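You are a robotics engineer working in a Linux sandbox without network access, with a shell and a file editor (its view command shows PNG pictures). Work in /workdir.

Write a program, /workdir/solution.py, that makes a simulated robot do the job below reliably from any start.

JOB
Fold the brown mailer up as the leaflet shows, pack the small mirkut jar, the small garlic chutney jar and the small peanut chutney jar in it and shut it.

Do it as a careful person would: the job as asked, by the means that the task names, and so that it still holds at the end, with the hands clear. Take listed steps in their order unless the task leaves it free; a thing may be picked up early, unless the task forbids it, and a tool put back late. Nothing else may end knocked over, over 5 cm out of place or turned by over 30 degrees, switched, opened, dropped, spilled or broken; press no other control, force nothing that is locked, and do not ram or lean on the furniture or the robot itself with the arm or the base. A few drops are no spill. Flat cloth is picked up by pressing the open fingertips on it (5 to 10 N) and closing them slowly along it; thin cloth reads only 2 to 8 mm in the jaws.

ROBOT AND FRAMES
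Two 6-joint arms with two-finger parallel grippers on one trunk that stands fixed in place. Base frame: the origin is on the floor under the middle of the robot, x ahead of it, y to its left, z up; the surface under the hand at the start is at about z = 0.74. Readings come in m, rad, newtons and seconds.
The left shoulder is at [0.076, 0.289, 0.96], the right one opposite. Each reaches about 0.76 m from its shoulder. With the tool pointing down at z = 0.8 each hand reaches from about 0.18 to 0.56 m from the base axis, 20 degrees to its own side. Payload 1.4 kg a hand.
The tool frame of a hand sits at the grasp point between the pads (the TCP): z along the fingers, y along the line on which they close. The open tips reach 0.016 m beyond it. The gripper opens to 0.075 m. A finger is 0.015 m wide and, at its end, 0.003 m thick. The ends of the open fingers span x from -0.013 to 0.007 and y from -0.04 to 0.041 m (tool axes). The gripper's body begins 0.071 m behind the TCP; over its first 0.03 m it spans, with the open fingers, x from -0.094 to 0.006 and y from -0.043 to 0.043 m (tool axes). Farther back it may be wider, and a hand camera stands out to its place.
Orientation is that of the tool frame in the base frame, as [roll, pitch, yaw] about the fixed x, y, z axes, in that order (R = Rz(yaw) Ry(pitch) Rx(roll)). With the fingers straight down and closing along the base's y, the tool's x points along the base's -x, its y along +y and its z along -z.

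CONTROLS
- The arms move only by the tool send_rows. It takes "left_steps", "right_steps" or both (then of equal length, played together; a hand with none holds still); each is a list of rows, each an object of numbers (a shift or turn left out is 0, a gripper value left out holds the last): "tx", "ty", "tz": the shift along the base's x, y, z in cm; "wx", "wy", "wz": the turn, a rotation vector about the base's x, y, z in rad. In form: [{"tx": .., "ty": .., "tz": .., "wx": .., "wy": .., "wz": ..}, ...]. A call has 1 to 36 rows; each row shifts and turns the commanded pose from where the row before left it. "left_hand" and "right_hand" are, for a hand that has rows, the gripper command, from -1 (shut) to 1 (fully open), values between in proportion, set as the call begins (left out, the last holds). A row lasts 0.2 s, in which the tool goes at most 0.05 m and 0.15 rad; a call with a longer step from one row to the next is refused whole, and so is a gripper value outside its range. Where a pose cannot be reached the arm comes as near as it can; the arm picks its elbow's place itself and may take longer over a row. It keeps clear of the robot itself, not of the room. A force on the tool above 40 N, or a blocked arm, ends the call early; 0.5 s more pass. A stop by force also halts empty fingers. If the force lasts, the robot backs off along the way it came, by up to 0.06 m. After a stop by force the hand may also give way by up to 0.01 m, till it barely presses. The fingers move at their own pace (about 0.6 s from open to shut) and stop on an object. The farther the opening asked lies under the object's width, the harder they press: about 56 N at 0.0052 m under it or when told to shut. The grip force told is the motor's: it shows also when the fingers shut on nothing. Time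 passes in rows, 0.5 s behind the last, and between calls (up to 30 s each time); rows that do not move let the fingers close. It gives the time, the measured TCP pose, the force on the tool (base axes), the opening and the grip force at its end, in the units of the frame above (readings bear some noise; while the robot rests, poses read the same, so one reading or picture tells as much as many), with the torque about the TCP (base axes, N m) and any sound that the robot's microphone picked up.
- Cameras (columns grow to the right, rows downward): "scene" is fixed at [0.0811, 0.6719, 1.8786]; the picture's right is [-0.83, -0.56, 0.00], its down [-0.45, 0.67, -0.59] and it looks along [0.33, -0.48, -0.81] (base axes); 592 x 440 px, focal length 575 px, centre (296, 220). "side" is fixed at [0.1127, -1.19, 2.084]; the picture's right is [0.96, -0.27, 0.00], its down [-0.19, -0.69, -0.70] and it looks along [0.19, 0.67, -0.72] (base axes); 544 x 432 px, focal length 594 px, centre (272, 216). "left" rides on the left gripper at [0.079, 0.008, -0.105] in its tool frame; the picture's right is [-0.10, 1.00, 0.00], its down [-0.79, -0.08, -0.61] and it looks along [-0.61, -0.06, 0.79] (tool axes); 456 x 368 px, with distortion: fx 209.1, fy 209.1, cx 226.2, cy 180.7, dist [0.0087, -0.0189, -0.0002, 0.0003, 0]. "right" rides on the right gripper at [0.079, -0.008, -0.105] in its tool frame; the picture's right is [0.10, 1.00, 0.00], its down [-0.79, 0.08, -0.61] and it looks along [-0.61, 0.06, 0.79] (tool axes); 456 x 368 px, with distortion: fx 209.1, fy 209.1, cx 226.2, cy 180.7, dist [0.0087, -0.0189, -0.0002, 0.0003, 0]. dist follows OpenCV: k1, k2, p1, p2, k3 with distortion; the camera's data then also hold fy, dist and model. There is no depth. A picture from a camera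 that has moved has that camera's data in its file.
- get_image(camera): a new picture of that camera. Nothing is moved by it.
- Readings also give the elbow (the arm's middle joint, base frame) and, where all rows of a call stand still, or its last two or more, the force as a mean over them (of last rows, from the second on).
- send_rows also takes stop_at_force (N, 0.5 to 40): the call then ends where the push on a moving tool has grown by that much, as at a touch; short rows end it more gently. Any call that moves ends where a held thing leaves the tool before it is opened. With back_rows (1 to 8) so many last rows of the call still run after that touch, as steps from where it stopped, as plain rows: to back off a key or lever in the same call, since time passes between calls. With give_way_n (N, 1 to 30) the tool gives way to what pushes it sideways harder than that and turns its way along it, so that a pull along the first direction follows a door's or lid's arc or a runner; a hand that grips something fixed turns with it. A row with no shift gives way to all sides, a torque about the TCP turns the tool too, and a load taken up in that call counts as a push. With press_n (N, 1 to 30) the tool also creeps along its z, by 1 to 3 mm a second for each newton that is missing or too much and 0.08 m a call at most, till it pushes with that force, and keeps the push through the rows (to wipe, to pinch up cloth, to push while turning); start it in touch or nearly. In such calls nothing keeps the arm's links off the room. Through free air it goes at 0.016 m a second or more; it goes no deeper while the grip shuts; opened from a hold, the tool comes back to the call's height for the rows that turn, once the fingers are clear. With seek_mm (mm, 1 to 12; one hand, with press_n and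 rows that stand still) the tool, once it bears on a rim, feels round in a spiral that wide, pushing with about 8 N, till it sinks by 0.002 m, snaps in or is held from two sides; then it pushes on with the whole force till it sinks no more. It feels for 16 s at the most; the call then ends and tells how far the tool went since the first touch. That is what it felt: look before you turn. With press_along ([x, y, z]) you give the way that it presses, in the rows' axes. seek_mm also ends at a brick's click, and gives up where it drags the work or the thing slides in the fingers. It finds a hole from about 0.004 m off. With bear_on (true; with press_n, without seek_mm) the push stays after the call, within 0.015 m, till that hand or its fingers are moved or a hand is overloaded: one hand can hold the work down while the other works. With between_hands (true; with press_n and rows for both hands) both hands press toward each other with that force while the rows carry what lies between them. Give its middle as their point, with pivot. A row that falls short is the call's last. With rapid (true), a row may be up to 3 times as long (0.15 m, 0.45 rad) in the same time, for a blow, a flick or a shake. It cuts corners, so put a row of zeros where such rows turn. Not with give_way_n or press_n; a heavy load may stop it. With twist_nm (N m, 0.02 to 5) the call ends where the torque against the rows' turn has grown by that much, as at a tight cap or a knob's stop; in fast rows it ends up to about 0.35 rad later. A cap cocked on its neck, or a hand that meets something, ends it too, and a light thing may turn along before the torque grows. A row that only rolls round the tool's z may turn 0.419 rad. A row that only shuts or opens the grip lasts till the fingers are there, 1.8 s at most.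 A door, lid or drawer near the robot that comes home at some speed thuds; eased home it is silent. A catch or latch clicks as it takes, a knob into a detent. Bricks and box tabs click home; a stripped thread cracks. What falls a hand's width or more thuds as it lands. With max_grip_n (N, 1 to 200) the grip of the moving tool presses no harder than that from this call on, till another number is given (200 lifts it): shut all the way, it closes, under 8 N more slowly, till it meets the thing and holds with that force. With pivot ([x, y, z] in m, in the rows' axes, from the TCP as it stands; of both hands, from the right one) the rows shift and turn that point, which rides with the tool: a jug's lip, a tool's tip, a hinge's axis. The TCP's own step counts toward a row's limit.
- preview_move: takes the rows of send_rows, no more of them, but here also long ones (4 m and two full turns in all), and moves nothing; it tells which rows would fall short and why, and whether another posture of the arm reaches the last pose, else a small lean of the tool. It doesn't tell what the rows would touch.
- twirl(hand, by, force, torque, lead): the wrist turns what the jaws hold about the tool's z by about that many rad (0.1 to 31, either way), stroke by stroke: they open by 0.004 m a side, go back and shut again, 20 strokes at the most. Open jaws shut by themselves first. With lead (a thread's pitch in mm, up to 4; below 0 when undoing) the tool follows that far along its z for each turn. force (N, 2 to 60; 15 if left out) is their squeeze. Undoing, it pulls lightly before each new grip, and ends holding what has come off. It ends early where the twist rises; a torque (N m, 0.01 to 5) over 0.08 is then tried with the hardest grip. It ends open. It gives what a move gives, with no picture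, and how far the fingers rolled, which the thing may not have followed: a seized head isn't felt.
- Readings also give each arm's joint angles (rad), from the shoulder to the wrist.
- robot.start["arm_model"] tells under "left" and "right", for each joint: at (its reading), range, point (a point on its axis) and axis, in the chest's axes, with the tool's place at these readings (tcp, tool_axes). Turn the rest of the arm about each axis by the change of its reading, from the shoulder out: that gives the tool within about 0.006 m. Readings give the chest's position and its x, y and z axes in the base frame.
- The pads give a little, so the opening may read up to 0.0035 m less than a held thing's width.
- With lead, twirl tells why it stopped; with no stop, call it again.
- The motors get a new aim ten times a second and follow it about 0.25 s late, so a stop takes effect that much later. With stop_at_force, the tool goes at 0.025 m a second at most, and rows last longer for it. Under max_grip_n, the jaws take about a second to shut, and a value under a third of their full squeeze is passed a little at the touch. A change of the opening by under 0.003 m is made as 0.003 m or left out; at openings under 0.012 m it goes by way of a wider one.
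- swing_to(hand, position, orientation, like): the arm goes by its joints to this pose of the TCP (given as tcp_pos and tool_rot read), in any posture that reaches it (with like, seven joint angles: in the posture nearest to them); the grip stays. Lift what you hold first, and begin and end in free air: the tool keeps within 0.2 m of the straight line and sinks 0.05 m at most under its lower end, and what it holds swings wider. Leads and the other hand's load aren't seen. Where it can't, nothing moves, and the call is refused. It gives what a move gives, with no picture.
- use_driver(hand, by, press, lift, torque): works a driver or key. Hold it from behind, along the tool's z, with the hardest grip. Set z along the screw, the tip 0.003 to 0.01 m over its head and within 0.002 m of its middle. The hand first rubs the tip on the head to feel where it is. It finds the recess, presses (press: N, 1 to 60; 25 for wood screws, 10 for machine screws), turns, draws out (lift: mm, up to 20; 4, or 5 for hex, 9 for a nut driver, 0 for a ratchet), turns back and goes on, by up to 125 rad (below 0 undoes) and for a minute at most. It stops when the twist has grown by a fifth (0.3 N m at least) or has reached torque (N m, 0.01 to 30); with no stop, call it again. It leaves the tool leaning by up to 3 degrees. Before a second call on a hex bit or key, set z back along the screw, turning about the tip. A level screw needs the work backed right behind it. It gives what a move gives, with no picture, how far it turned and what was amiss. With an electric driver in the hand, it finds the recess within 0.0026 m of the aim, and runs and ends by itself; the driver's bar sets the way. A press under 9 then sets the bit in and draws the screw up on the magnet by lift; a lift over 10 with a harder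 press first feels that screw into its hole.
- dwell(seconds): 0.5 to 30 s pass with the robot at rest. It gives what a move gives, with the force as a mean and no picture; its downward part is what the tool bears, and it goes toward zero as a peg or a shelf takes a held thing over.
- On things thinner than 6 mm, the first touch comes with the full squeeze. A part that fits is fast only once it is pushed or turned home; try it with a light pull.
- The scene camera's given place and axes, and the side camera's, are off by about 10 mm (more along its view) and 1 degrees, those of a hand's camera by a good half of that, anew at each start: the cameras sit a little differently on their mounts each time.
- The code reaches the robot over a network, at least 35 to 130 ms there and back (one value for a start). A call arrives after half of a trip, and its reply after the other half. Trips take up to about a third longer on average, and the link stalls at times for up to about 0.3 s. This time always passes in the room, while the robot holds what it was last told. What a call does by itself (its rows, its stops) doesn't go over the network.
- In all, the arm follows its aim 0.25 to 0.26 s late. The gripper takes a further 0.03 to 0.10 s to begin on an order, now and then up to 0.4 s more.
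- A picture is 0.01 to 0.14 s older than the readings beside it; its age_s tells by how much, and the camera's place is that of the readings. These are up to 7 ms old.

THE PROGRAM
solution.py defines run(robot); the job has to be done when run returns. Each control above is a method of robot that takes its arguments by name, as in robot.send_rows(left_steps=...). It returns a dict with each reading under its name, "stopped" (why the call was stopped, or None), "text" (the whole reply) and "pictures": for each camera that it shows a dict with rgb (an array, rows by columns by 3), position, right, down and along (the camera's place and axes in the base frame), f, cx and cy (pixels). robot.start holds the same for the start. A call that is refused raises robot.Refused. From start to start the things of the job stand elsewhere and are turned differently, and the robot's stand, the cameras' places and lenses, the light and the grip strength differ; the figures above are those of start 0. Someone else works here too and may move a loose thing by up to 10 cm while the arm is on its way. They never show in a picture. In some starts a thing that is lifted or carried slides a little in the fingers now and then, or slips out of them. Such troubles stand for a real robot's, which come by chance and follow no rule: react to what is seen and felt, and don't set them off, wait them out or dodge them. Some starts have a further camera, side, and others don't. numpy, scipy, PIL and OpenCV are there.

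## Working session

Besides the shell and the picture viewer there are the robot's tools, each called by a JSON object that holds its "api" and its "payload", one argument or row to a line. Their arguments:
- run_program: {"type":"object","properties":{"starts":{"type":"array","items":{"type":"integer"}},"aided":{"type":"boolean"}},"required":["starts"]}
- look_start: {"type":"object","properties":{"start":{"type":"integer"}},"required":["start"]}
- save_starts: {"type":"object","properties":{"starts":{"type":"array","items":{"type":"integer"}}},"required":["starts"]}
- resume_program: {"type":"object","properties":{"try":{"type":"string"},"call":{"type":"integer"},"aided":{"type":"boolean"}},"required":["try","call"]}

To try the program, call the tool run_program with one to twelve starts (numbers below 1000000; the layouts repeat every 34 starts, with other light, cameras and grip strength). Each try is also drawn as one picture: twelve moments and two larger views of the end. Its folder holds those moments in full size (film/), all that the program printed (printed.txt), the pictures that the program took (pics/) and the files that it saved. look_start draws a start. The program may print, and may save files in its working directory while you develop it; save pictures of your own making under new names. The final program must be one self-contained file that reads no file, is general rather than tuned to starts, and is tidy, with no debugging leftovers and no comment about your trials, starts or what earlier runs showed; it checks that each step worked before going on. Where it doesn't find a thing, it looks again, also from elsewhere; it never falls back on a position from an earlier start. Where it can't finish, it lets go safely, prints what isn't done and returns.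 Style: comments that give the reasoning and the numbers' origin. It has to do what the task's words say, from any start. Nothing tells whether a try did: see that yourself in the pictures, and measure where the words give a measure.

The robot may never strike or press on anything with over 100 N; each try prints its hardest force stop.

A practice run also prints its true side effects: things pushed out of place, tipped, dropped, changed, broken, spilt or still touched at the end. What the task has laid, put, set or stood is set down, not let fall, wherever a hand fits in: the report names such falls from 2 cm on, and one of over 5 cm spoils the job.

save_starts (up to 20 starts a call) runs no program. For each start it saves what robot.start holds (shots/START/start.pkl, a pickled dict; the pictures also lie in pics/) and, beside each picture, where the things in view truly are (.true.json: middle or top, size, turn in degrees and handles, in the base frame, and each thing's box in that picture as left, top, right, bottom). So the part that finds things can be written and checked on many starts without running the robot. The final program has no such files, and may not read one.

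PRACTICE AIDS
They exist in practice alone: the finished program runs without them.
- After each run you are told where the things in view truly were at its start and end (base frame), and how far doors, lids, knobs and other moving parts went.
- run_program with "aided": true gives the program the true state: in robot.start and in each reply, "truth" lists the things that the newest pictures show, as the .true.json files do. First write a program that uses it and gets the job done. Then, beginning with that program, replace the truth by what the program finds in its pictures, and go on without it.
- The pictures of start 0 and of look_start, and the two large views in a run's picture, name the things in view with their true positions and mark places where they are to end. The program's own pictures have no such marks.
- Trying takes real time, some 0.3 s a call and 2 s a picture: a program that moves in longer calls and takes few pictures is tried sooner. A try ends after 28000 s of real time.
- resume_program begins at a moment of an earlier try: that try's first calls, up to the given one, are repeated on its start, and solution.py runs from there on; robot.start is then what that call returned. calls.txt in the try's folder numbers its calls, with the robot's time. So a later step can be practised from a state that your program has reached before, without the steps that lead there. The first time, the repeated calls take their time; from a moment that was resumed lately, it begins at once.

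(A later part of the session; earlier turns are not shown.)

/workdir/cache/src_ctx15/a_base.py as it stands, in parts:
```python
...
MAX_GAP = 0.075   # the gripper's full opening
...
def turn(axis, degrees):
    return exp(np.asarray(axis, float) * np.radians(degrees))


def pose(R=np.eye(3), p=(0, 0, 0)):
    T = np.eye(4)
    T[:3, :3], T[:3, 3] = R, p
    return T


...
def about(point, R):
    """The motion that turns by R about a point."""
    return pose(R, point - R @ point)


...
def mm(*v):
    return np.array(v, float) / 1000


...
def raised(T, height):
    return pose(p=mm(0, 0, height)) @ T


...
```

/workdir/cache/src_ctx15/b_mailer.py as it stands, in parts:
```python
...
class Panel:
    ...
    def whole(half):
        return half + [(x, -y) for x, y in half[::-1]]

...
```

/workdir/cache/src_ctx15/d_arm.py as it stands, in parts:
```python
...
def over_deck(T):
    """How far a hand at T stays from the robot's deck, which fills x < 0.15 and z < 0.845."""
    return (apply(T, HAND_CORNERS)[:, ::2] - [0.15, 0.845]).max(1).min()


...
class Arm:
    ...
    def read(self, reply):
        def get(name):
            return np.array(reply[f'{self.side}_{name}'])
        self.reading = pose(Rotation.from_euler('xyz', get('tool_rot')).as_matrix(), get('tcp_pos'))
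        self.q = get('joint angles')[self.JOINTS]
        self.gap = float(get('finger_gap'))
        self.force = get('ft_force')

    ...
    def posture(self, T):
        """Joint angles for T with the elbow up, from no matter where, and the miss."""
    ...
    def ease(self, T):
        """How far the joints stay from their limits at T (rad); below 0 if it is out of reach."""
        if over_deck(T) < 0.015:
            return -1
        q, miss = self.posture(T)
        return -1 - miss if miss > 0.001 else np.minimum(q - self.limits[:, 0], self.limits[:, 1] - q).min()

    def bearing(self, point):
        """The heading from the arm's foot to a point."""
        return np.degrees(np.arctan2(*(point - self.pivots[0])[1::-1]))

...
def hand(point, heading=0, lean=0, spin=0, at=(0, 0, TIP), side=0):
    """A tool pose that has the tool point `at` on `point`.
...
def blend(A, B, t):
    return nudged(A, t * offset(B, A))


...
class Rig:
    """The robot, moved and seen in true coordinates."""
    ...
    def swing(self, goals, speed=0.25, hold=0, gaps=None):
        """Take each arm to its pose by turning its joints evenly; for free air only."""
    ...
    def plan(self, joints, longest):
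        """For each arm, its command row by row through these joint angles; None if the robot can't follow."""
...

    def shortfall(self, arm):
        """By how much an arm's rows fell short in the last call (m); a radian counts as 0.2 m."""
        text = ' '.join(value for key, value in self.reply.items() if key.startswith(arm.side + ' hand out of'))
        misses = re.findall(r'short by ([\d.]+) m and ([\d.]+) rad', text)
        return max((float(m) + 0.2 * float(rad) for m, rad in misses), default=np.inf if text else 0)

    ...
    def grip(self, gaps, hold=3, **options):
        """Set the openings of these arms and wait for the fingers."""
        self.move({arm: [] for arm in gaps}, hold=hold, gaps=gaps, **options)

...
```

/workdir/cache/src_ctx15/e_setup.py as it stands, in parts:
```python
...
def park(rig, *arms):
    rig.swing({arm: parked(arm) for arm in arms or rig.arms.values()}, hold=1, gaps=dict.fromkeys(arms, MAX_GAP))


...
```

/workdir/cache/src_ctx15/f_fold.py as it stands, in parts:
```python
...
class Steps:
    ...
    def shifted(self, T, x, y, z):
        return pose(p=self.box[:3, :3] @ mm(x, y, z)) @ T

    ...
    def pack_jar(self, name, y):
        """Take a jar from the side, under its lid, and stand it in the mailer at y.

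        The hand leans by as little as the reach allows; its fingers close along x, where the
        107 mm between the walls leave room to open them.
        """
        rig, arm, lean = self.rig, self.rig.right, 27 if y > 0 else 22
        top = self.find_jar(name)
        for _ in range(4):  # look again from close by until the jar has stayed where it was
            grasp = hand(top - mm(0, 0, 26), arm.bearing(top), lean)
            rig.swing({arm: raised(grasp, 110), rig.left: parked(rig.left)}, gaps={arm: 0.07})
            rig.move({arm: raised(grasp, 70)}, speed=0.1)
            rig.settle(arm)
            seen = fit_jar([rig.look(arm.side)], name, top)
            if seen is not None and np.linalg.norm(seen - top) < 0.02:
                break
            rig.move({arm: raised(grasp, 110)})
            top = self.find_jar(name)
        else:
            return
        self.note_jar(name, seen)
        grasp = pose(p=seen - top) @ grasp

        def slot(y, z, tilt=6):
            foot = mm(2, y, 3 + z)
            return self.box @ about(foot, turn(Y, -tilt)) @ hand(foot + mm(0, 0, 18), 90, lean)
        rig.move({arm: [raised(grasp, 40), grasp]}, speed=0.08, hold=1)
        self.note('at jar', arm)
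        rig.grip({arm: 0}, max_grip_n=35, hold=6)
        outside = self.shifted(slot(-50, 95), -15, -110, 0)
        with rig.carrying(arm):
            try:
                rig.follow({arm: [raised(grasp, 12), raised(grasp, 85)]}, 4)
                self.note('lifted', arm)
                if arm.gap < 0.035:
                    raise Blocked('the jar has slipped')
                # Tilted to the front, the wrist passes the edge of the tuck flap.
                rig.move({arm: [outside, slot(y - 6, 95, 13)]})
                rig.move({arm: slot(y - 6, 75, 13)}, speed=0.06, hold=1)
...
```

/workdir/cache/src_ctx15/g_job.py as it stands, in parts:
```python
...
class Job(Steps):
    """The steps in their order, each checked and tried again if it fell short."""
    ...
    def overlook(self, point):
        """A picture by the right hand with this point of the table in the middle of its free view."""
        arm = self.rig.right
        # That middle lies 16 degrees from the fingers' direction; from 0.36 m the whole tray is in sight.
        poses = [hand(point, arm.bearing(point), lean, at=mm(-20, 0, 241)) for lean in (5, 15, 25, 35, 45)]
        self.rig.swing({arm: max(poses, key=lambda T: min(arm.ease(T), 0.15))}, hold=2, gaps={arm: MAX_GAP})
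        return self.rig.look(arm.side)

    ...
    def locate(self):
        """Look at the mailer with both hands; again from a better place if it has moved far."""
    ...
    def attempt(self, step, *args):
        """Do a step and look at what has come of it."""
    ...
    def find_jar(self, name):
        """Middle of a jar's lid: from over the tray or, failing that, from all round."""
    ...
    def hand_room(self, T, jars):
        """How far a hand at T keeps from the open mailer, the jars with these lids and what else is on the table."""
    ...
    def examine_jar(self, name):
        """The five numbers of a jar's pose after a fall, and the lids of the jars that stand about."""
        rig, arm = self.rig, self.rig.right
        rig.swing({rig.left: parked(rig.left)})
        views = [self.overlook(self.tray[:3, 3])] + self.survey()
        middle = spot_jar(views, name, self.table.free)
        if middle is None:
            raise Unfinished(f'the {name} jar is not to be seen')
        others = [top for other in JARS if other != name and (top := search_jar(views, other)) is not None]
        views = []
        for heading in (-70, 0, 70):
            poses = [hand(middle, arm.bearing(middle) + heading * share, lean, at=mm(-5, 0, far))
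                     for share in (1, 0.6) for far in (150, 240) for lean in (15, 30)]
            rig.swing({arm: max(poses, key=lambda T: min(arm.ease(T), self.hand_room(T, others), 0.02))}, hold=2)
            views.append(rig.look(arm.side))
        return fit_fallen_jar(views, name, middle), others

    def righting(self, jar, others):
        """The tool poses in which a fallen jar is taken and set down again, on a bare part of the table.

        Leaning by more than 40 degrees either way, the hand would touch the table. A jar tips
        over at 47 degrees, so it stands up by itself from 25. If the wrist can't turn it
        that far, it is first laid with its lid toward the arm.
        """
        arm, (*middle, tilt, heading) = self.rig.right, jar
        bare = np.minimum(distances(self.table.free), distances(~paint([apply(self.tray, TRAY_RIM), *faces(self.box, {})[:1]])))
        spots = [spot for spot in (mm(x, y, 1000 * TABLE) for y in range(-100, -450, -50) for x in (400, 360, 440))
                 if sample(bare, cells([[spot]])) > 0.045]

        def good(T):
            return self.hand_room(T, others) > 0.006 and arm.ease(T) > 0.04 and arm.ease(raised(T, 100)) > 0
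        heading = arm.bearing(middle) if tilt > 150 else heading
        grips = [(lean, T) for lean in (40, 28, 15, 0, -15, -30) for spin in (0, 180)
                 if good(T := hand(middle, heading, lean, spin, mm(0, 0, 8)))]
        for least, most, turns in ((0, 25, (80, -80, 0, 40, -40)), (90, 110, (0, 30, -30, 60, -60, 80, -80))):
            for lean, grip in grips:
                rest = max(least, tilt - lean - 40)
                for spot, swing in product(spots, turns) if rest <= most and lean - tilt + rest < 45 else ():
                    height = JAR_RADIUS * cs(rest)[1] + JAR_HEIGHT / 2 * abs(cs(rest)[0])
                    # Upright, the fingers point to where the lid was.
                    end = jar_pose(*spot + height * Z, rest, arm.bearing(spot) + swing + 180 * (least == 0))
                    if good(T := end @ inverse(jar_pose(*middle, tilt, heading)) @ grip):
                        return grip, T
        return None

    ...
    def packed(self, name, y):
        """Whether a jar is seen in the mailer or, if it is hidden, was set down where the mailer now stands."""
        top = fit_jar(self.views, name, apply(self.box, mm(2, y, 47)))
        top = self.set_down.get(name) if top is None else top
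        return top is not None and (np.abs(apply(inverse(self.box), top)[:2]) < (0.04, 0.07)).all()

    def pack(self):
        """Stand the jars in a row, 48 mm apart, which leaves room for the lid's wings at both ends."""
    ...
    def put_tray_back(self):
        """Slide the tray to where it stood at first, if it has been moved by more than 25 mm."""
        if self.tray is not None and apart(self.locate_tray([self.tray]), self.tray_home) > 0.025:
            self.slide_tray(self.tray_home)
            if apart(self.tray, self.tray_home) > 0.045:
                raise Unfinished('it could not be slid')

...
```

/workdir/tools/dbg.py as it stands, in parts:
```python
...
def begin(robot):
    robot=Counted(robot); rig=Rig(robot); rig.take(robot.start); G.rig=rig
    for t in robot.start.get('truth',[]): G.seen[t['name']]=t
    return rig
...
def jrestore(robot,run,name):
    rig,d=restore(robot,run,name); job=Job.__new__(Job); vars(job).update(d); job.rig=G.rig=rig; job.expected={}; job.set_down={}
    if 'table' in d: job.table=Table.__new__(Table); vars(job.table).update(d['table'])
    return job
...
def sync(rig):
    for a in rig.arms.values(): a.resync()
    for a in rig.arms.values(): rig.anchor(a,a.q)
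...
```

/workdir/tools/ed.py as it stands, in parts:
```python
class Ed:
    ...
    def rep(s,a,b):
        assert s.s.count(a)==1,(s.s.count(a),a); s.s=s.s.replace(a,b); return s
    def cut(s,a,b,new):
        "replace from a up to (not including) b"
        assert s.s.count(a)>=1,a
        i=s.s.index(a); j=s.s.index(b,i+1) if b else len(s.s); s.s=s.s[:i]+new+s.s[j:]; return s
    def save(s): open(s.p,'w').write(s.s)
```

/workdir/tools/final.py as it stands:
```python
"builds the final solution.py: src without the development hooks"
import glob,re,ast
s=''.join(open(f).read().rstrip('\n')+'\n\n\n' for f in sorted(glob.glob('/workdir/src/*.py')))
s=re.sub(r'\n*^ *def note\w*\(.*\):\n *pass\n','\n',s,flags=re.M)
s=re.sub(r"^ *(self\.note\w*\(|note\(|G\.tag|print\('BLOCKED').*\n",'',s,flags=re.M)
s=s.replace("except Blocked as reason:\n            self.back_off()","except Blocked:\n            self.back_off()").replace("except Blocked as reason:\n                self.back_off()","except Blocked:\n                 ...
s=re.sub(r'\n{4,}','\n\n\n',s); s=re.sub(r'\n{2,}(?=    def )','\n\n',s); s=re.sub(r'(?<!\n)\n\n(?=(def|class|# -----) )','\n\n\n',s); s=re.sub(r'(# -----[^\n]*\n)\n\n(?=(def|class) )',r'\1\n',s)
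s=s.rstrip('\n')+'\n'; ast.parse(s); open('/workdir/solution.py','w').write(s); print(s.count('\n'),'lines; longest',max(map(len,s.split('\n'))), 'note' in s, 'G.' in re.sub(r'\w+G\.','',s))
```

```bash
cd /workdir && grep -n "SHORT\|BLOCKED\|tray\|^== " runs/092_start115/printed.txt | cut -c1-260 | head -60; sed -n 780,815p runs/092_start115/calls.txt | cut -c1-200
```

```text
5:   tray [ 353.  -189.3] -12 err [ 7.9 -1.4  2.4]
6:   tray [ 362.  -190.3] -13 err [16.9 -2.4  1.3]
23:   tray [ 349.  -291.3] -12 err [4.1 0.6 0.8]
103:== raise_front call 374
104:   SHORT [('right', "(row 9: the arm would meet the robot's body; short by 0.02 m and 0.07 rad; no clear postur")]
105:   SHORT [('right', "(row 2: the arm would meet the robot's body; short by 0.005 m and 0.087 rad; another postu")]
110:== set_front call 410
114:== raise_back call 427
124:== fold_back_ear_r call 456
130:== fold_front_ear_r call 482
133:== fold_back_ear_l call 507
139:== fold_front_ear_l call 535
142:== lift_side_r call 562
165:== square_up call 633
170:== fold_side_r call 659
195:== lift_side_l call 711
201:== fold_side_l call 735
226:== pack_jar_m call 787
227:   SHORT [('right', "(row 9: the arm would meet the robot's body; short by 0.004 m and 0.017 rad; no clear post")]
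228:   SHORT [('right', "(row 9: the arm would meet the robot's body; short by 0.004 m and 0.017 rad; no clear post")]
229:   SHORT [('right', "(row 9: the arm would meet the robot's body; short by 0.004 m and 0.017 rad; no clear post")]
230:BLOCKED it found no way there; nothing moved
232:== stand_up_m call 810
233:   SHORT [('right', "(row 8: the arm would meet the robot's body; short by 0.003 m and 0.07 rad; no clear postu")]
234:   SHORT [('right', "(row 8: the arm would meet the robot's body; short by 0.003 m and 0.07 rad; no clear postu")]
235:   SHORT [('right', "(row 8: the arm would meet the robot's body; short by 0.003 m and 0.07 rad; no clear postu")]
236:BLOCKED it found no way there; nothing moved
238:== pack_jar_m2 call 847
239:   SHORT [('right', "(row 9: the arm would meet the robot's body; short by 0.004 m and 0.017 rad; no clear post")]
240:   SHORT [('right', "(row 9: the arm would meet the robot's body; short by 0.004 m and 0.017 rad; no clear post")]
241:   SHORT [('right', "(row 9: the arm would meet the robot's body; short by 0.004 m and 0.017 rad; no clear post")]
242:BLOCKED it found no way there; nothing moved
244:== stand_up_m2 call 870
245:   SHORT [('right', "(row 8: the arm would meet the robot's body; short by 0.003 m and 0.07 rad; no clear postu")]
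246:   SHORT [('right', "(row 8: the arm would meet the robot's body; short by 0.003 m and 0.07 rad; no clear postu")]
247:   SHORT [('right', "(row 8: the arm would meet the robot's body; short by 0.003 m and 0.07 rad; no clear postu")]
248:BLOCKED it found no way there; nothing moved
250:== pack_jar_m3 call 907
251:   SHORT [('right', "(row 9: the arm would meet the robot's body; short by 0.006 m and 0.017 rad; no clear post")]
252:   SHORT [('right', "(row 9: the arm would meet the robot's body; short by 0.006 m and 0.017 rad; no clear post")]
253:   SHORT [('right', "(row 9: the arm would meet the robot's body; short by 0.006 m and 0.017 rad; no clear post")]
254:BLOCKED it found no way there; nothing moved
256:== stand_up_m3 call 930
257:   SHORT [('right', "(row 8: the arm would meet the robot's body; short by 0.003 m and 0.087 rad; no clear post")]
258:   SHORT [('right', "(row 8: the arm would meet the robot's body; short by 0.003 m and 0.087 rad; no clear post")]
259:   SHORT [('right', "(row 8: the arm would meet the robot's body; short by 0.003 m and 0.087 rad; no clear post")]
260:BLOCKED it found no way there; nothing moved
262:== pack_jar_m4 call 967
263:   SHORT [('right', "(row 9: the arm would meet the robot's body; short by 0.004 m and 0.017 rad; no clear post")]
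264:   SHORT [('right', "(row 9: the arm would meet the robot's body; short by 0.004 m and 0.017 rad; no clear post")]
265:   SHORT [('right', "(row 9: the arm would meet the robot's body; short by 0.004 m and 0.017 rad; no clear post")]
266:BLOCKED it found no way there; nothing moved
269:   tray [ 346.  -292.3] -12 err [-4.2  0.5  0.2]
270:   tray [ 357.5 -292.3] -11 err [7.3 0.5 1. ]
287:   tray [ 352.5 -193.3] -12 err [-4.7 -0.4  0.2]
780 795.3 s preview_move
781 797.1 s send_rows
782 797.1 s preview_move
783 799.8 s send_rows
784 799.8 s preview_move
785 801.8 s send_rows
786 801.9 s get_image
787 802.0 s get_image
788 804.3 s preview_move
789 806.7 s send_rows
790 806.8 s get_image
791 806.9 s preview_move
792 807.0 s preview_move
793 807.0 s preview_move
794 807.1 s preview_move
795 808.1 s send_rows
796 808.2 s preview_move
797 809.1 s send_rows
798 809.2 s preview_move
799 810.4 s send_rows
800 810.4 s preview_move
801 811.4 s send_rows
802 811.4 s preview_move
803 812.5 s send_rows
804 812.6 s preview_move
805 813.7 s send_rows
806 813.8 s preview_move
807 816.0 s send_rows
808 816.0 s get_image
809 816.1 s get_image
810 816.7 s preview_move
811 819.3 s send_rows
812 819.4 s preview_move
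813 821.8 s send_rows
814 821.8 s get_image
815 821.9 s preview_move
```

```bash
cd /workdir; sed -n '/== pack_jar/,/== fold_tuck/p' runs/092_start116/printed.txt | grep -v '^$' | head -50 | cut -c1-240; cat tools/mk.sh; grep -n "def jrestore" -A32 -r tools src --include=*.py | head -60
```

```text
== pack_jar_m call 610
   jar err [-1.6 -0.9  0. ]
[689] at jar: (427,110,0) y2 t0 F~89 B~89 rfe~90 lfe=90 rbe~90 lbe=90 rO~90 rT~90 rI~90 lO=90 lT=89 lI=90 L~2 rW~2
    r tip[ 122.4 -518.3   24.7] lag[-0.8  0.9 -2.7][ 1. -0.  0.] E[-0.5 -0.5  0.1] g69.5
[694] lifted: (427,110,0) y2 t0 F~89 B~89 rfe~90 lfe=90 rbe~90 lbe=90 rO~90 rT~90 rI~90 lO=90 lT=89 lI=90 L~2 rW~2
    r tip[ 119.7 -518.2  106.4] lag[2.  0.8 0.6][ 0. -1.  0.] E[-0.8  0.1  3.1] g42.9
[706] down: (428,111,0) y1 t0 F=89 B=89 rfe=90 lfe=90 rbe~90 lbe=90 rO~90 rT~90 rI=90 lO=90 lT=89 lI=90 rW~2
    r tip[ 2.  46.6 22.5] lag[-1.8  1.4 -2.6][1. 0. 0.] E[-0.2 -0.3  0.5] g42.9
LOC [714] pack_jar: (419,123,3) 
== pack_jar_g call 652
   jar err [ 1.1 -3.4  0. ]
[724] at jar: (428,111,0) y1 t0 F~89 B~89 rfe~90 lfe=90 rbe=90 lbe~90 rO=90 rT~90 rI~90 lO=90 lT=89 lI=90 rW=2
    r tip[ 120.7 -438.2   22.1] lag[ 0.   0.2 -0.1][ 0. -0.  0.] E[-0.3 -0.6 -0. ] g70.0
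   extra {'stopped in row 4 (right hand)': 'the held thing left the tool; the commanded pose is now the measured one'}
   STOP stopped in row 4 (right hand): the held thing left the tool; the commanded pose is now the measured one
BLOCKED a hand was stopped: stopped in row 4 (right hand): the held thing left the tool; the commanded pose is now the measured one
LOC [741] pack_jar: (419,123,3) 
== stand_up_g call 688
   fallen [ 558. -308.  763.] [ 0. 15.] ('err', array([ 2. , -0.5, -3. ]), 'true tilt', 0, 'yaw', 24.0)
LOC [767] stand_up: (419,123,3) 
== pack_jar_g2 call 715
   jar err [-0.  -0.5  0. ]
[777] at jar: (428,111,0) y1 t0 F~89 B~89 rfe~90 lfe=90 rbe=90 lbe~90 rO=90 rT~90 rI~90 lO=90 lT=89 lI=90 rW=2
    r tip[ 114.1 -437.7   22.9] lag[ 0.7  0.1 -0.9][ 0. -0.  0.] E[ 0.3 -0.1 -1.2] g70.0
[782] lifted: (428,111,0) y1 t0 F~89 B~89 rfe~90 lfe=90 rbe=90 lbe~90 rO~90 rT=90 rI~90 lO=90 lT=89 lI=90 rW=2
    r tip[ 115.4 -438.5  107.2] lag[-0.5  1.  -0.2][0. 0. 0.] E[-0.5  0.2  2.4] g43.1
[792] down: (428,111,0) y1 t0 F=89 B=89 rfe=90 lfe=90 rbe=90 lbe~90 rO=90 rT=90 rI=90 lO=90 lT=89 lI=90 rW~2
    r tip[-0.2 -1.1 20.5] lag[ 0.3  1.1 -0.6][ 0.  0. -0.] E[ 0.4  0.6 -0.2] g43.1
LOC [799] pack_jar: (417,122,3) 
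== stand_up_p call 749
   fallen [ 555. -224.  763.] [ 0. -5.] ('err', array([ 1.7, -0.5, -3. ]), 'true tilt', 0, 'yaw', 23.0)
LOC [826] stand_up: (417,122,3) 
== pack_jar_p call 776
   jar err [-2.3 -1.5  0. ]
[836] at jar: (426,110,0) y1 t0 F~89 B~89 rfe=90 lfe=90 rbe=90 lbe~90 rO=90 rT=90 rI=90 lO~90 lT=89 lI~90 rW=2
    r tip[ 119.2 -353.9   23.6] lag[-0.6  0.5 -1.6][-0. -0.  0.] E[ 0.3  0.4 -1.2] g70.0
[841] lifted: (426,110,0) y1 t0 F~89 B~89 rfe=90 lfe=90 rbe=90 lbe~90 rO=90 rT=90 rI=90 lO=90 lT=89 lI~90 rW=2
    r tip[ 120.4 -353.   105.8] lag[-1.9 -0.5  1.2][-0.  0.  0.] E[-1.1 -0.   3.3] g42.9
[850] down: (426,110,0) y1 t0 F=89 B=89 rfe=90 lfe=90 rbe=90 lbe~90 rO=90 rT=90 rI=90 lO~90 lT~89 lI=90 rW=2
    r tip[ -1.1 -50.3  20.4] lag[ 1.2  2.3 -0.5][ 0.  0. -0.] E[ 0.4  0.8 -0.4] g42.9
LOC [857] pack_jar: (417,122,3) 
   jars [(array([ 1.8, 46. , 25. ]), 0), (array([-1., -1., 25.]), 0), (array([ -1.8, -47. ,  25. ]), 0)]
== fold_tuck call 810
#!/bin/bash
cd /workdir; cat src/*.py tools/dbg.py - > solution.py; python3 -m py_compile solution.py
tools/dbg.py:147:def jrestore(robot,run,name):
tools/dbg.py-148-    rig,d=restore(robot,run,name); job=Job.__new__(Job); vars(job).update(d); job.rig=G.rig=rig; job.expected={}; job.set_down={}
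tools/dbg.py-149-    if 'table' in d: job.table=Table.__new__(Table); vars(job.table).update(d['table'])
tools/dbg.py-150-    return job
tools/dbg.py-151-def ang(rig,*k): a=true_angles(rig); return ' '.join(f"{n}={a[LONG[n]]:.1f}" for n in k if LONG[n] in a)
tools/dbg.py-152-
tools/dbg.py-153-def _nj(self,name,seen):
tools/dbg.py-154-    if f'small {name} jar' in G.seen: print('   jar err',(seen-apply(G.gauge,np.array(G.seen[f'small {name} jar']['centre'])+[0,0,.022]))*1e3)
tools/dbg.py-155-Job.note_jar=_nj
tools/dbg.py-156-_jc=Job.calibrate
tools/dbg.py-157-def _jc2(self):
tools/dbg.py-158-    o=_jc(self); print('cal',[(len(a.sightings),round(float(a.worst)*1e3,1)) for a in self.rig.arms.values()]); G.seen and regauge(self.rig,self.box); G.views=o; return o
tools/dbg.py-159-Job.calibrate=_jc2
tools/dbg.py-160-_ft,_fm=fit_tray,fit_mailer
tools/dbg.py-161-def fit_tray(views,T):
tools/dbg.py-162-    T=_ft(views,T)
tools/dbg.py-163-    if T is None: print('   tray None err 999')
tools/dbg.py-164-    elif 'jar tray' in G.seen: print('   tray',T[:2,3]*1e3,round(yaw_of(T)),'err',err(T,true_tray()))
tools/dbg.py-165-    return T
tools/dbg.py-166-_fo=Job.fit_outline
tools/dbg.py-167-def _fo2(self,views,g):
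tools/dbg.py-168-    T=_fo(self,views,g)
tools/dbg.py-169-    if G.seen: print('   mailer',T[:2,3]*1e3,round(yaw_of(T)),'err',err(T,true_box(G.rig)))
tools/dbg.py-170-    return T
tools/dbg.py-171-Job.fit_outline=_fo2
tools/dbg.py-172-_look=Rig.look
tools/dbg.py-173-class Tap:
tools/dbg.py-174-    def __init__(s,rig): s.rig,s.r=rig,rig.robot
tools/dbg.py-175-    def get_image(s,camera):
tools/dbg.py-176-        p=s.p=s.r.get_image(camera=camera)
tools/dbg.py-177-        if 'truth' in p:
tools/dbg.py-178-            s.rig.reply['truth']=p['truth']
tools/dbg.py-179-            for t in p['truth']: G.seen[t['name']]=t
```

```bash
cd /workdir && python3 - <<'E'
exec(open('/workdir/tools/ed.py').read())
Ed('src/d_arm.py').rep('''    def shortfall(self, arm):''','''    def reaches(self, arm, *poses):
        """Whether the robot says that the arm can swing through these poses, even 15 mm nearer to its body."""
        joints = [arm.posture(pose(p=-0.015 * X) @ T)[0] for T in poses]
        return self.plan({arm: joints}, 0.049) is not None

    def swing_to_best(self, arm, poses, merit, **options):
        """Swing the arm to the pose of the most merit that it reaches."""
        poses = sorted(poses, key=merit, reverse=True)
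        self.swing({arm: next((T for T in poses if merit(T) > 0 and self.reaches(arm, T)), poses[0])}, **options)

    def shortfall(self, arm):''')
Ed('src/g_job.py').rep('''        self.rig.swing({arm: max(poses, key=lambda T: min(arm.ease(T), 0.15))}, hold=2, gaps={arm: MAX_GAP})
''','''        self.rig.swing_to_best(arm, poses, lambda T: min(arm.ease(T), 0.15), hold=2, gaps={arm: MAX_GAP})
''').rep('''            rig.swing({arm: max(poses, key=lambda T: min(arm.ease(T), self.hand_room(T, others), 0.02))}, hold=2)
''','''            rig.swing_to_best(arm, poses, lambda T: min(arm.ease(T), self.hand_room(T, others), 0.02), hold=2)
''').rep('''                 if good(T := hand(middle, heading, lean, spin, mm(0, 0, 8)))]''','''                 if good(T := hand(middle, heading, lean, spin, mm(0, 0, 8))) and self.rig.reaches(arm, raised(T, 100), T)]''')
Ed('src/f_fold.py').cut('''        top = self.find_jar(name)
        for _ in range(4):  # look again''','''            rig.swing({arm: raised(grasp, 110), rig.left''','''
        def slot(y, z, tilt=6):
            foot = mm(2, y, 3 + z)
            return self.box @ about(foot, turn(Y, -tilt)) @ hand(foot + mm(0, 0, 18), 90, lean)

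        def possible(T):
            return rig.reaches(arm, raised(T, 110), T, *(blend(raised(T, 85), outside, t) for t in (0, 0.2, 0.4)))
        outside = self.shifted(slot(-50, 95), -15, -110, 0)
        top = self.find_jar(name)
        for _ in range(4):  # look again from close by until the jar has stayed where it was
            # Close to the arm's foot there is no room for a hand that leans toward it; then it comes from the right.
            grasps = [hand(top - mm(0, 0, 26), arm.bearing(top) + aside, lean) for aside in (0, 25, 50, 75)]
            grasp = next(filter(possible, grasps), grasps[0])
''').rep('''        grasp = pose(p=seen - top) @ grasp

        def slot(y, z, tilt=6):
            foot = mm(2, y, 3 + z)
            return self.box @ about(foot, turn(Y, -tilt)) @ hand(foot + mm(0, 0, 18), 90, lean)
''','''        grasp = pose(p=seen - top) @ grasp
''').rep('''        rig.grip({arm: 0}, max_grip_n=35, hold=6)
        outside = self.shifted(slot(-50, 95), -15, -110, 0)
''','''        rig.grip({arm: 0}, max_grip_n=35, hold=6)
''').save()
E
cat tools/ed.py; grep -n "def pack_jar" -A32 src/f_fold.py; grep -n "swing_to_best\|reaches(" src/*.py; grep -n "^X, \|X, Y, Z" src/a_base.py
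```

```text
class Ed:
    def __init__(s,p): s.p='/workdir/'+p; s.s=open(s.p).read()
    def rep(s,a,b):
        assert s.s.count(a)==1,(s.s.count(a),a); s.s=s.s.replace(a,b); return s
    def cut(s,a,b,new):
        "replace from a up to (not including) b"
        assert s.s.count(a)>=1,a
        i=s.s.index(a); j=s.s.index(b,i+1) if b else len(s.s); s.s=s.s[:i]+new+s.s[j:]; return s
    def save(s): open(s.p,'w').write(s.s)
388:    def pack_jar(self, name, y):
389-        """Take a jar from the side, under its lid, and stand it in the mailer at y.
390-
391-        The hand leans by as little as the reach allows; its fingers close along x, where the
392-        107 mm between the walls leave room to open them.
393-        """
394-        rig, arm, lean = self.rig, self.rig.right, 27 if y > 0 else 22
395-
396-        def slot(y, z, tilt=6):
397-            foot = mm(2, y, 3 + z)
398-            return self.box @ about(foot, turn(Y, -tilt)) @ hand(foot + mm(0, 0, 18), 90, lean)
399-
400-        def possible(T):
401-            return rig.reaches(arm, raised(T, 110), T, *(blend(raised(T, 85), outside, t) for t in (0, 0.2, 0.4)))
402-        outside = self.shifted(slot(-50, 95), -15, -110, 0)
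403-        top = self.find_jar(name)
404-        for _ in range(4):  # look again from close by until the jar has stayed where it was
405-            # Close to the arm's foot there is no room for a hand that leans toward it; then it comes from the right.
406-            grasps = [hand(top - mm(0, 0, 26), arm.bearing(top) + aside, lean) for aside in (0, 25, 50, 75)]
407-            grasp = next(filter(possible, grasps), grasps[0])
408-            rig.swing({arm: raised(grasp, 110), rig.left: parked(rig.left)}, gaps={arm: 0.07})
409-            rig.move({arm: raised(grasp, 70)}, speed=0.1)
410-            rig.settle(arm)
411-            seen = fit_jar([rig.look(arm.side)], name, top)
412-            if seen is not None and np.linalg.norm(seen - top) < 0.02:
413-                break
414-            rig.move({arm: raised(grasp, 110)})
415-            top = self.find_jar(name)
416-        else:
417-            return
418-        self.note_jar(name, seen)
419-        grasp = pose(p=seen - top) @ grasp
420-        rig.move({arm: [raised(grasp, 40), grasp]}, speed=0.08, hold=1)
src/f_fold.py:401:            return rig.reaches(arm, raised(T, 110), T, *(blend(raised(T, 85), outside, t) for t in (0, 0.2, 0.4)))
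15:X, Y, Z = np.eye(3)
```

```bash
cd /workdir && python3 - <<'E'
exec(open('/workdir/tools/ed.py').read())
Ed('src/d_arm.py').rep('''    def shortfall(self, arm):''','''    def reaches(self, arm, *poses):
        """Whether the robot says that the arm can swing through these poses, even 15 mm nearer to its body."""
        joints = [arm.posture(pose(p=-0.015 * X) @ T)[0] for T in poses]
        return self.plan({arm: joints}, 0.049) is not None

    def swing_to_best(self, arm, poses, merit, **options):
        """Swing the arm to the pose of the most merit that it reaches."""
        poses = sorted(poses, key=merit, reverse=True)
        self.swing({arm: next((T for T in poses if merit(T) > 0 and self.reaches(arm, T)), poses[0])}, **options)

    def shortfall(self, arm):''').save()
Ed('src/g_job.py').rep('''        self.rig.swing({arm: max(poses, key=lambda T: min(arm.ease(T), 0.15))}, hold=2, gaps={arm: MAX_GAP})
''','''        self.rig.swing_to_best(arm, poses, lambda T: min(arm.ease(T), 0.15), hold=2, gaps={arm: MAX_GAP})
''').rep('''            rig.swing({arm: max(poses, key=lambda T: min(arm.ease(T), self.hand_room(T, others), 0.02))}, hold=2)
''','''            rig.swing_to_best(arm, poses, lambda T: min(arm.ease(T), self.hand_room(T, others), 0.02), hold=2)
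''').rep('''                 if good(T := hand(middle, heading, lean, spin, mm(0, 0, 8)))]''','''                 if good(T := hand(middle, heading, lean, spin, mm(0, 0, 8))) and self.rig.reaches(arm, raised(T, 100), T)]''').save()
E
tools/mk.sh <<'E'
def run(robot):
    job=jrestore(robot,'092_start115','pack_jar_m'); sync(job.rig); job.locate()
    _r=Rig.reaches
    def r2(s,arm,*p):
        o=_r(s,arm,*p); print('   reaches',o,np.round(p[0][:3,3]*1e3),np.round(p[0][:3,2],2)); return o
    Rig.reaches=r2
    jar,others=job.examine_jar('mirkut'); print('examined',jar)
    job.locate()
    job.pack()
    job.put_tray_back(); park(job.rig)
    print('\n'*1900)
E
echo built; ls runs/092_start115 | head -30
```

```text
built
calls.txt
film
film.png
free.png
look_001_scene.pkl
look_002_side.pkl
look_003_left.pkl
look_004_left.pkl
look_005_left.pkl
look_006_left.pkl
look_007_left.pkl
look_008_left.pkl
look_009_left.pkl
look_010_right.pkl
look_011_right.pkl
look_012_right.pkl
look_013_right.pkl
look_014_right.pkl
look_015_right.pkl
look_016_left.pkl
look_017_scene.pkl
look_018_side.pkl
look_019_left.pkl
look_020_left.pkl
look_021_left.pkl
look_022_left.pkl
look_023_left.pkl
look_024_left.pkl
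look_025_left.pkl
look_026_right.pkl
```

{"api": "resume_program", "payload": {
  "try": "092_start115",
  "call": 787,
  "aided": true
}}

```text
start 115: the program ran to its end; ended at 960 s after 208 calls; force stops 0; side effects: none; picture: runs/093_start115/film.png
truly, at the start (base frame, m): brown mailer middle [0.353, 0.22, 0.741], turned -26.0 degrees; small mirkut jar middle [0.263, -0.163, 0.766], turned -83.0 degrees; brown mailer inside top [0.354, 0.224, 0.743], turned -26.0 degrees; small garlic chutney jar middle [0.343, -0.181, 0.766], turned -83.0 degrees; small peanut chutney jar middle [0.423, -0.2, 0.766], turned -83.0 degrees; brown mailer front wall middle [0.313, 0.14, 0.741], turned to 0.0 degrees (shut 90.0, open 0.0); brown mailer right front ear middle [0.421, 0.087, 0.741], turned to -0.0 degrees (shut 90.0, open 0.0); brown mailer right outer wall middle [0.471, 0.161, 0.741], turned to -0.0 degrees (shut 90.0, open 0.0); brown mailer back wall middle [0.393, 0.301, 0.741], turned to -0.0 degrees (shut 90.0, open 0.0); brown mailer left front ear middle [0.206, 0.194, 0.741], turned to -0.0 degrees (shut 90.0, open 0.0); brown mailer right wall top middle [0.504, 0.145, 0.741], turned to 0.0 degrees (shut 90.0, open 0.0); brown mailer left outer wall middle [0.234, 0.279, 0.741], turned to -0.0 degrees (shut 90.0, open 0.0); brown mailer right back ear middle [0.499, 0.246, 0.741], turned to 0.0 degrees (shut 90.0, open 0.0); rice tin middle [0.315, -0.585, 0.762], turned -90.0 degrees; brown mailer right inner wall middle [0.536, 0.129, 0.741], turned to 0.0 degrees (shut 90.0, open 0.0); brown mailer left wall top middle [0.201, 0.295, 0.741], turned to -0.0 degrees (shut 90.0, open 0.0)
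truly, at the end (base frame, m): brown mailer middle [0.411, 0.13, 0.741], turned -86.0 degrees; small mirkut jar middle [0.409, 0.183, 0.765], turned -18.0 degrees; brown mailer inside top [0.415, 0.131, 0.743], turned -86.0 degrees; small garlic chutney jar middle [0.411, 0.128, 0.765], turned 7.0 degrees; small peanut chutney jar middle [0.414, 0.082, 0.765], turned 13.0 degrees; rice tin middle [0.315, -0.585, 0.762], turned -90.0 degrees; top lunch tin middle [0.455, -0.585, 0.762], turned -90.0 degrees; brown mailer left lid wing middle [0.463, 0.246, 0.863], turned to -0.9 degrees (shut 90.0, open 0.0); brown mailer left wall top middle [0.405, 0.226, 0.809], turned to 89.6 degrees (shut 90.0, open 0.0); brown mailer left front ear middle [0.373, 0.223, 0.774], turned to 89.5 degrees (shut 90.0, open 0.0); brown mailer left outer wall middle [0.405, 0.229, 0.775], turned to 89.6 degrees (shut 90.0, open 0.0); brown mailer left inner wall middle [0.405, 0.222, 0.776], turned to 89.8 degrees (shut 90.0, open 0.0); brown mailer left back ear middle [0.437, 0.227, 0.774], turned to 89.5 degrees (shut 90.0, open 0.0); jar tray middle [0.35, -0.182, 0.747], turned -11.0 degrees; brown mailer tuck flap middle [0.472, 0.134, 0.948], turned to -0.5 degrees (shut 90.0, open 0.0); brown mailer front wall middle [0.354, 0.127, 0.775], turned to 89.2 degrees (shut 90.0, open 0.0)
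truly, parts that move: brown mailer front wall turns from 90 (shut) to 0 (open) degrees: 0 at the start, -0.8 to 147.3 on the way, 89.2 at the end; brown mailer right front ear turns from 90 (shut) to 0 (open) degrees: -0 at the start, -28.5 to 144.2 on the way, 89.5 at the end; brown mailer right outer wall turns from 90 (shut) to 0 (open) degrees: -0 at the start, -0 to 90.3 on the way, 89.6 at the end; brown mailer back wall turns from 90 (shut) to 0 (open) degrees: -0 at the start, -0 to 148.8 on the way, 89.3 at the end; brown mailer left front ear turns from 90 (shut) to 0 (open) degrees: -0 at the start, -28.5 to 145.6 on the way, 89.5 at the end; brown mailer right wall top turns from 90 (shut) to 0 (open) degrees: 0 at the start, 0 to 99 on the way, 88.9 at the end; brown mailer left outer wall turns from 90 (shut) to 0 (open) degrees: -0 at the start, -0.2 to 90.4 on the way, 89.6 at the end; brown mailer right back ear turns from 90 (shut) to 0 (open) degrees: 0 at the start, -30.4 to 143.1 on the way, 89.5 at the end
 E[ 0.   1.4 -1.4] g2.4
[949] drag: (411,130,0) y4 t0 
    r tip[ -65.4 -277.4    7.4] lag[-1.5  0.9 -1.1][0. 1. 0.] E[-0.   1.6 -1.5] g2.4
[950] drag: (411,130,0) y4 t0 
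    r tip[ -62.4 -253.1    7.3] lag[-1.2  1.5 -1. ][-0.  1.  0.] E[-0.1  2.  -1.5] g2.4
[951] drag: (411,130,0) y4 t0 
    r tip[ -63.  -250.     7.4] lag[-0.7 -1.6 -1.1][-0.  1.  0.] E[ 0.1  1.3 -1.4] g2.4
[951] drag: (411,130,0) y4 t0 
    r tip[ -62.8 -250.3    7.4] lag[-0.9 -1.3 -1.2][-0.  1.  0.] E[ 0.   1.2 -1.4] g2.4
   reaches True [ 311. -230.  978.] [ 0.1  0.  -1. ]
   tray [ 351.5 -189.3] -13 err [-4.8  0.6 -0.5]
```

```bash
cd /workdir && grep -v '^$' runs/093_start115/printed.txt | grep -v "r tip\|^\[" | cut -c1-150 | head -50
```

```text
LOC [804] : (424,121,3) F89 B89 rfe90 lfe90 rbe90 lbe90 rO90 rT89 rI90 lO90 lT90 lI90
   reaches True [ 308. -293.  978.] [ 0.1  0.  -1. ]
   reaches True [ 249. -232.  910.] [ 0.1 -0.2 -1. ]
   SHORT [('right', "(row 8: the arm would meet the robot's body; short by 0.005 m and 0.14 rad; no clear postu")]
   SHORT [('right', "(row 8: the arm would meet the robot's body; short by 0.005 m and 0.14 rad; no clear postu")]
   SHORT [('right', "(row 8: the arm would meet the robot's body; short by 0.005 m and 0.14 rad; no clear postu")]
   reaches False [ 227. -276.  910.] [ 0.3  0.  -1. ]
   SHORT [('right', "(row 6: the arm would meet the robot's body; short by 0.004 m and 0.052 rad; no clear post")]
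   SHORT [('right', "(row 6: the arm would meet the robot's body; short by 0.004 m and 0.052 rad; no clear post")]
   SHORT [('right', "(row 6: the arm would meet the robot's body; short by 0.004 m and 0.052 rad; no clear post")]
   reaches False [ 191. -281.  893.] [ 0.5  0.1 -0.9]
   reaches True [ 204. -279.  997.] [ 0.3  0.  -1. ]
   reaches True [ 261. -313.  910.] [ 0.1  0.2 -1. ]
examined [ 0.3 -0.3  0.8  0.  20. ]
LOC [831] : (424,121,3) 
== pack_jar_m call 830
   reaches True [ 308. -293.  978.] [ 0.1  0.  -1. ]
   SHORT [('right', "(row 3: the arm would meet the robot's body; short by 0.03 m and 0.087 rad; another postur")]
   SHORT [('right', "(row 3: the arm would meet the robot's body; short by 0.03 m and 0.087 rad; another postur")]
   SHORT [('right', "(row 3: the arm would meet the robot's body; short by 0.03 m and 0.087 rad; another postur")]
   reaches False [ 258. -276.  886.] [ 0.5  0.1 -0.9]
   SHORT [('right', "(row 8: the arm would meet the robot's body; short by 0.03 m and 0.0 rad; another posture ")]
   reaches True [ 259. -279.  886.] [ 0.4  0.2 -0.9]
   jar err [-4.8 -1.3  0. ]
   SHORT [('right', "(row 4: the arm would meet the robot's body; short by 0.014 m and 0.0 rad; no clear postur")]
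   SHORT [('right', "(row 2: the arm would meet the robot's body; short by 0.002 m and 0.052 rad; no clear post")]
LOC [864] pack_jar: (424,121,3) 
== pack_jar_g call 872
   reaches True [ 308. -293.  978.] [ 0.1  0.  -1. ]
   reaches True [ 334. -290.  887.] [ 0.4  0.  -0.9]
   jar err [-4.2  0.6  0. ]
LOC [897] pack_jar: (424,121,3) 
== pack_jar_p call 908
   reaches True [ 308. -293.  978.] [ 0.1  0.  -1. ]
   reaches True [ 414. -310.  887.] [ 0.4 -0.  -0.9]
   jar err [-7.8  1.   0. ]
LOC [930] pack_jar: (424,121,3) 
   jars [(array([ 1.7, 53. , 25. ]), 0), (array([-0.1, -2. , 25. ]), 0), (array([ -0.4, -48.1,  25. ]), 0)]
   reaches True [ 308. -293.  978.] [ 0.1  0.  -1. ]
   tray [ 345.  -291.8] -12 err [-5.2  1.   0.4]
   tray [ 353.5 -291.3] -12 err [3.3 1.5 0.4]
   reaches True [ 311. -230.  978.] [ 0.1  0.  -1. ]
   tray [ 351.5 -189.3] -13 err [-4.8  0.6 -0.5]
```

```bash
cd /workdir && python3 - <<'E'
exec(open('/workdir/tools/ed.py').read())
Ed('src/f_fold.py').rep('''            return rig.reaches(arm, raised(T, 110), T, *(blend(raised(T, 85), outside, t) for t in (0, 0.2, 0.4)))
''','''            way = [raised(T, 110), T, *(blend(raised(T, 85), outside, t) for t in (0, 0.2, 0.4))]
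            return over_deck(T) > 0.012 and rig.reaches(arm, *way)
''').rep('''for aside in (0, 25, 50, 75)]''','''for aside in (0, 30, 50, 75)]''').save()
E
tools/mk.sh <<'E'
def run(robot):
    job=jrestore(robot,'092_start115','pack_jar_m'); sync(job.rig); job.locate()
    _r=Rig.reaches
    def r2(s,arm,*p):
        o=_r(s,arm,*p); print('   reaches',o,np.round(p[0][:3,3]*1e3),np.round(p[0][:3,2]*100)); return o
    Rig.reaches=r2
    job.attempt(job.pack_jar,'mirkut',48); print('packed',job.packed('mirkut',48))
    print('\n'*1900)
E
echo built
```

```text
built
```

{"api": "resume_program", "payload": {
  "try": "092_start115",
  "call": 787,
  "aided": true
}}

```text
start 115: the program ran to its end; ended at 837 s after 42 calls; force stops 0; side effects: gift tray was pushed out of place; picture: runs/094_start115/film.png
truly, at the start (base frame, m): brown mailer middle [0.353, 0.22, 0.741], turned -26.0 degrees; small mirkut jar middle [0.263, -0.163, 0.766], turned -83.0 degrees; brown mailer inside top [0.354, 0.224, 0.743], turned -26.0 degrees; small garlic chutney jar middle [0.343, -0.181, 0.766], turned -83.0 degrees; small peanut chutney jar middle [0.423, -0.2, 0.766], turned -83.0 degrees; brown mailer front wall middle [0.313, 0.14, 0.741], turned to 0.0 degrees (shut 90.0, open 0.0); brown mailer right front ear middle [0.421, 0.087, 0.741], turned to -0.0 degrees (shut 90.0, open 0.0); brown mailer right outer wall middle [0.471, 0.161, 0.741], turned to -0.0 degrees (shut 90.0, open 0.0); brown mailer back wall middle [0.393, 0.301, 0.741], turned to -0.0 degrees (shut 90.0, open 0.0); brown mailer left front ear middle [0.206, 0.194, 0.741], turned to -0.0 degrees (shut 90.0, open 0.0); brown mailer right wall top middle [0.504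, 0.145, 0.741], turned to 0.0 degrees (shut 90.0, open 0.0); brown mailer left outer wall middle [0.234, 0.279, 0.741], turned to -0.0 degrees (shut 90.0, open 0.0); brown mailer right back ear middle [0.499, 0.246, 0.741], turned to 0.0 degrees (shut 90.0, open 0.0); rice tin middle [0.315, -0.585, 0.762], turned -90.0 degrees; brown mailer right inner wall middle [0.536, 0.129, 0.741], turned to 0.0 degrees (shut 90.0, open 0.0); brown mailer left wall top middle [0.201, 0.295, 0.741], turned to -0.0 degrees (shut 90.0, open 0.0)
truly, at the end (base frame, m): brown mailer middle [0.41, 0.131, 0.741], turned -87.0 degrees; small mirkut jar middle [0.411, 0.178, 0.765], turned -46.0 degrees; brown mailer inside top [0.414, 0.131, 0.743], turned -87.0 degrees; small garlic chutney jar middle [0.346, -0.285, 0.766], turned -81.0 degrees; small peanut chutney jar middle [0.427, -0.3, 0.766], turned -81.0 degrees; brown mailer right lid wing middle [0.475, 0.022, 0.863], turned to 1.2 degrees (shut 90.0, open 0.0); brown mailer right wall top middle [0.416, 0.036, 0.809], turned to 88.9 degrees (shut 90.0, open 0.0); brown mailer left lid wing middle [0.463, 0.246, 0.863], turned to -0.9 degrees (shut 90.0, open 0.0); brown mailer left wall top middle [0.405, 0.226, 0.809], turned to 89.6 degrees (shut 90.0, open 0.0); brown mailer tuck flap middle [0.47, 0.134, 0.948], turned to -0.5 degrees (shut 90.0, open 0.0); brown mailer right outer wall middle [0.416, 0.032, 0.775], turned to 89.6 degrees (shut 90.0, open 0.0); brown mailer right inner wall middle [0.416, 0.039, 0.776], turned to 90.5 degrees (shut 90.0, open 0.0); brown mailer left outer wall middle [0.405, 0.229, 0.775], turned to 89.6 degrees (shut 90.0, open 0.0); brown mailer left inner wall middle [0.405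, 0.222, 0.776], turned to 89.8 degrees (shut 90.0, open 0.0); brown mailer lid middle [0.469, 0.134, 0.863], turned to -0.4 degrees (shut 90.0, open 0.0); brown mailer front wall middle [0.353, 0.127, 0.775], turned to 89.1 degrees (shut 90.0, open 0.0)
truly, parts that move: brown mailer front wall turns from 90 (shut) to 0 (open) degrees: 0 at the start, 0 to 89.1 on the way, 89.1 at the end; brown mailer right front ear turns from 90 (shut) to 0 (open) degrees: -0 at the start, -0 to 89.5 on the way, 89.5 at the end; brown mailer right outer wall turns from 90 (shut) to 0 (open) degrees: -0 at the start, -0 to 89.6 on the way, 89.6 at the end; brown mailer back wall turns from 90 (shut) to 0 (open) degrees: -0 at the start, -0 to 89.3 on the way, 89.3 at the end; brown mailer left front ear turns from 90 (shut) to 0 (open) degrees: -0 at the start, -0 to 89.5 on the way, 89.5 at the end; brown mailer right wall top turns from 90 (shut) to 0 (open) degrees: 0 at the start, 0 to 88.9 on the way, 88.9 at the end; brown mailer left outer wall turns from 90 (shut) to 0 (open) degrees: -0 at the start, -0 to 89.6 on the way, 89.6 at the end; brown mailer right back ear turns from 90 (shut) to 0 (open) degrees: 0 at the start, 0 to 0 on the way, 0 at the end
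30,0) y4 t0 F~89 B~89 rfe~90 lfe~90 rbe~90 lbe~90 rO=90 rT=89 rI=90 lO=90 lT=90 lI=90
    r tip[-175.9 -390.5   22. ] lag[-0.3  1.1 -0. ][ 0. -0.  0.] E[ 0.5  0.8 -1.9] g70.0
[820] lifted: (411,130,0) y4 t0 F~89 B~89 rfe~90 lfe~90 rbe~90 lbe~90 rO=90 rT=89 rI=90 lO=90 lT=90 lI=90
    r tip[-176.6 -389.6  105.4] lag[0.4 0.2 1.6][ 0.  0. -0.] E[-0.1 -0.   2.5] g42.5
[829] down: (411,131,0) y4 t0 F=89 B=89 rfe~90 lfe~90 rbe~90 lbe~90 rO=90 rT=89 rI=90 lO=90 lT=90 lI=90
    r tip[ 4.1 48.  24.3] lag[-4.  -0.  -4.4][-0.  1. -0.] E[ 0.3  0.8 -1. ] g42.5
LOC [837] pack_jar: (423,122,2) 
packed True
```

```bash
cd /workdir; tools/mk.sh <<'E'
def run(robot): whole(Job(begin(robot)))
E
echo built
```

```text
built
```

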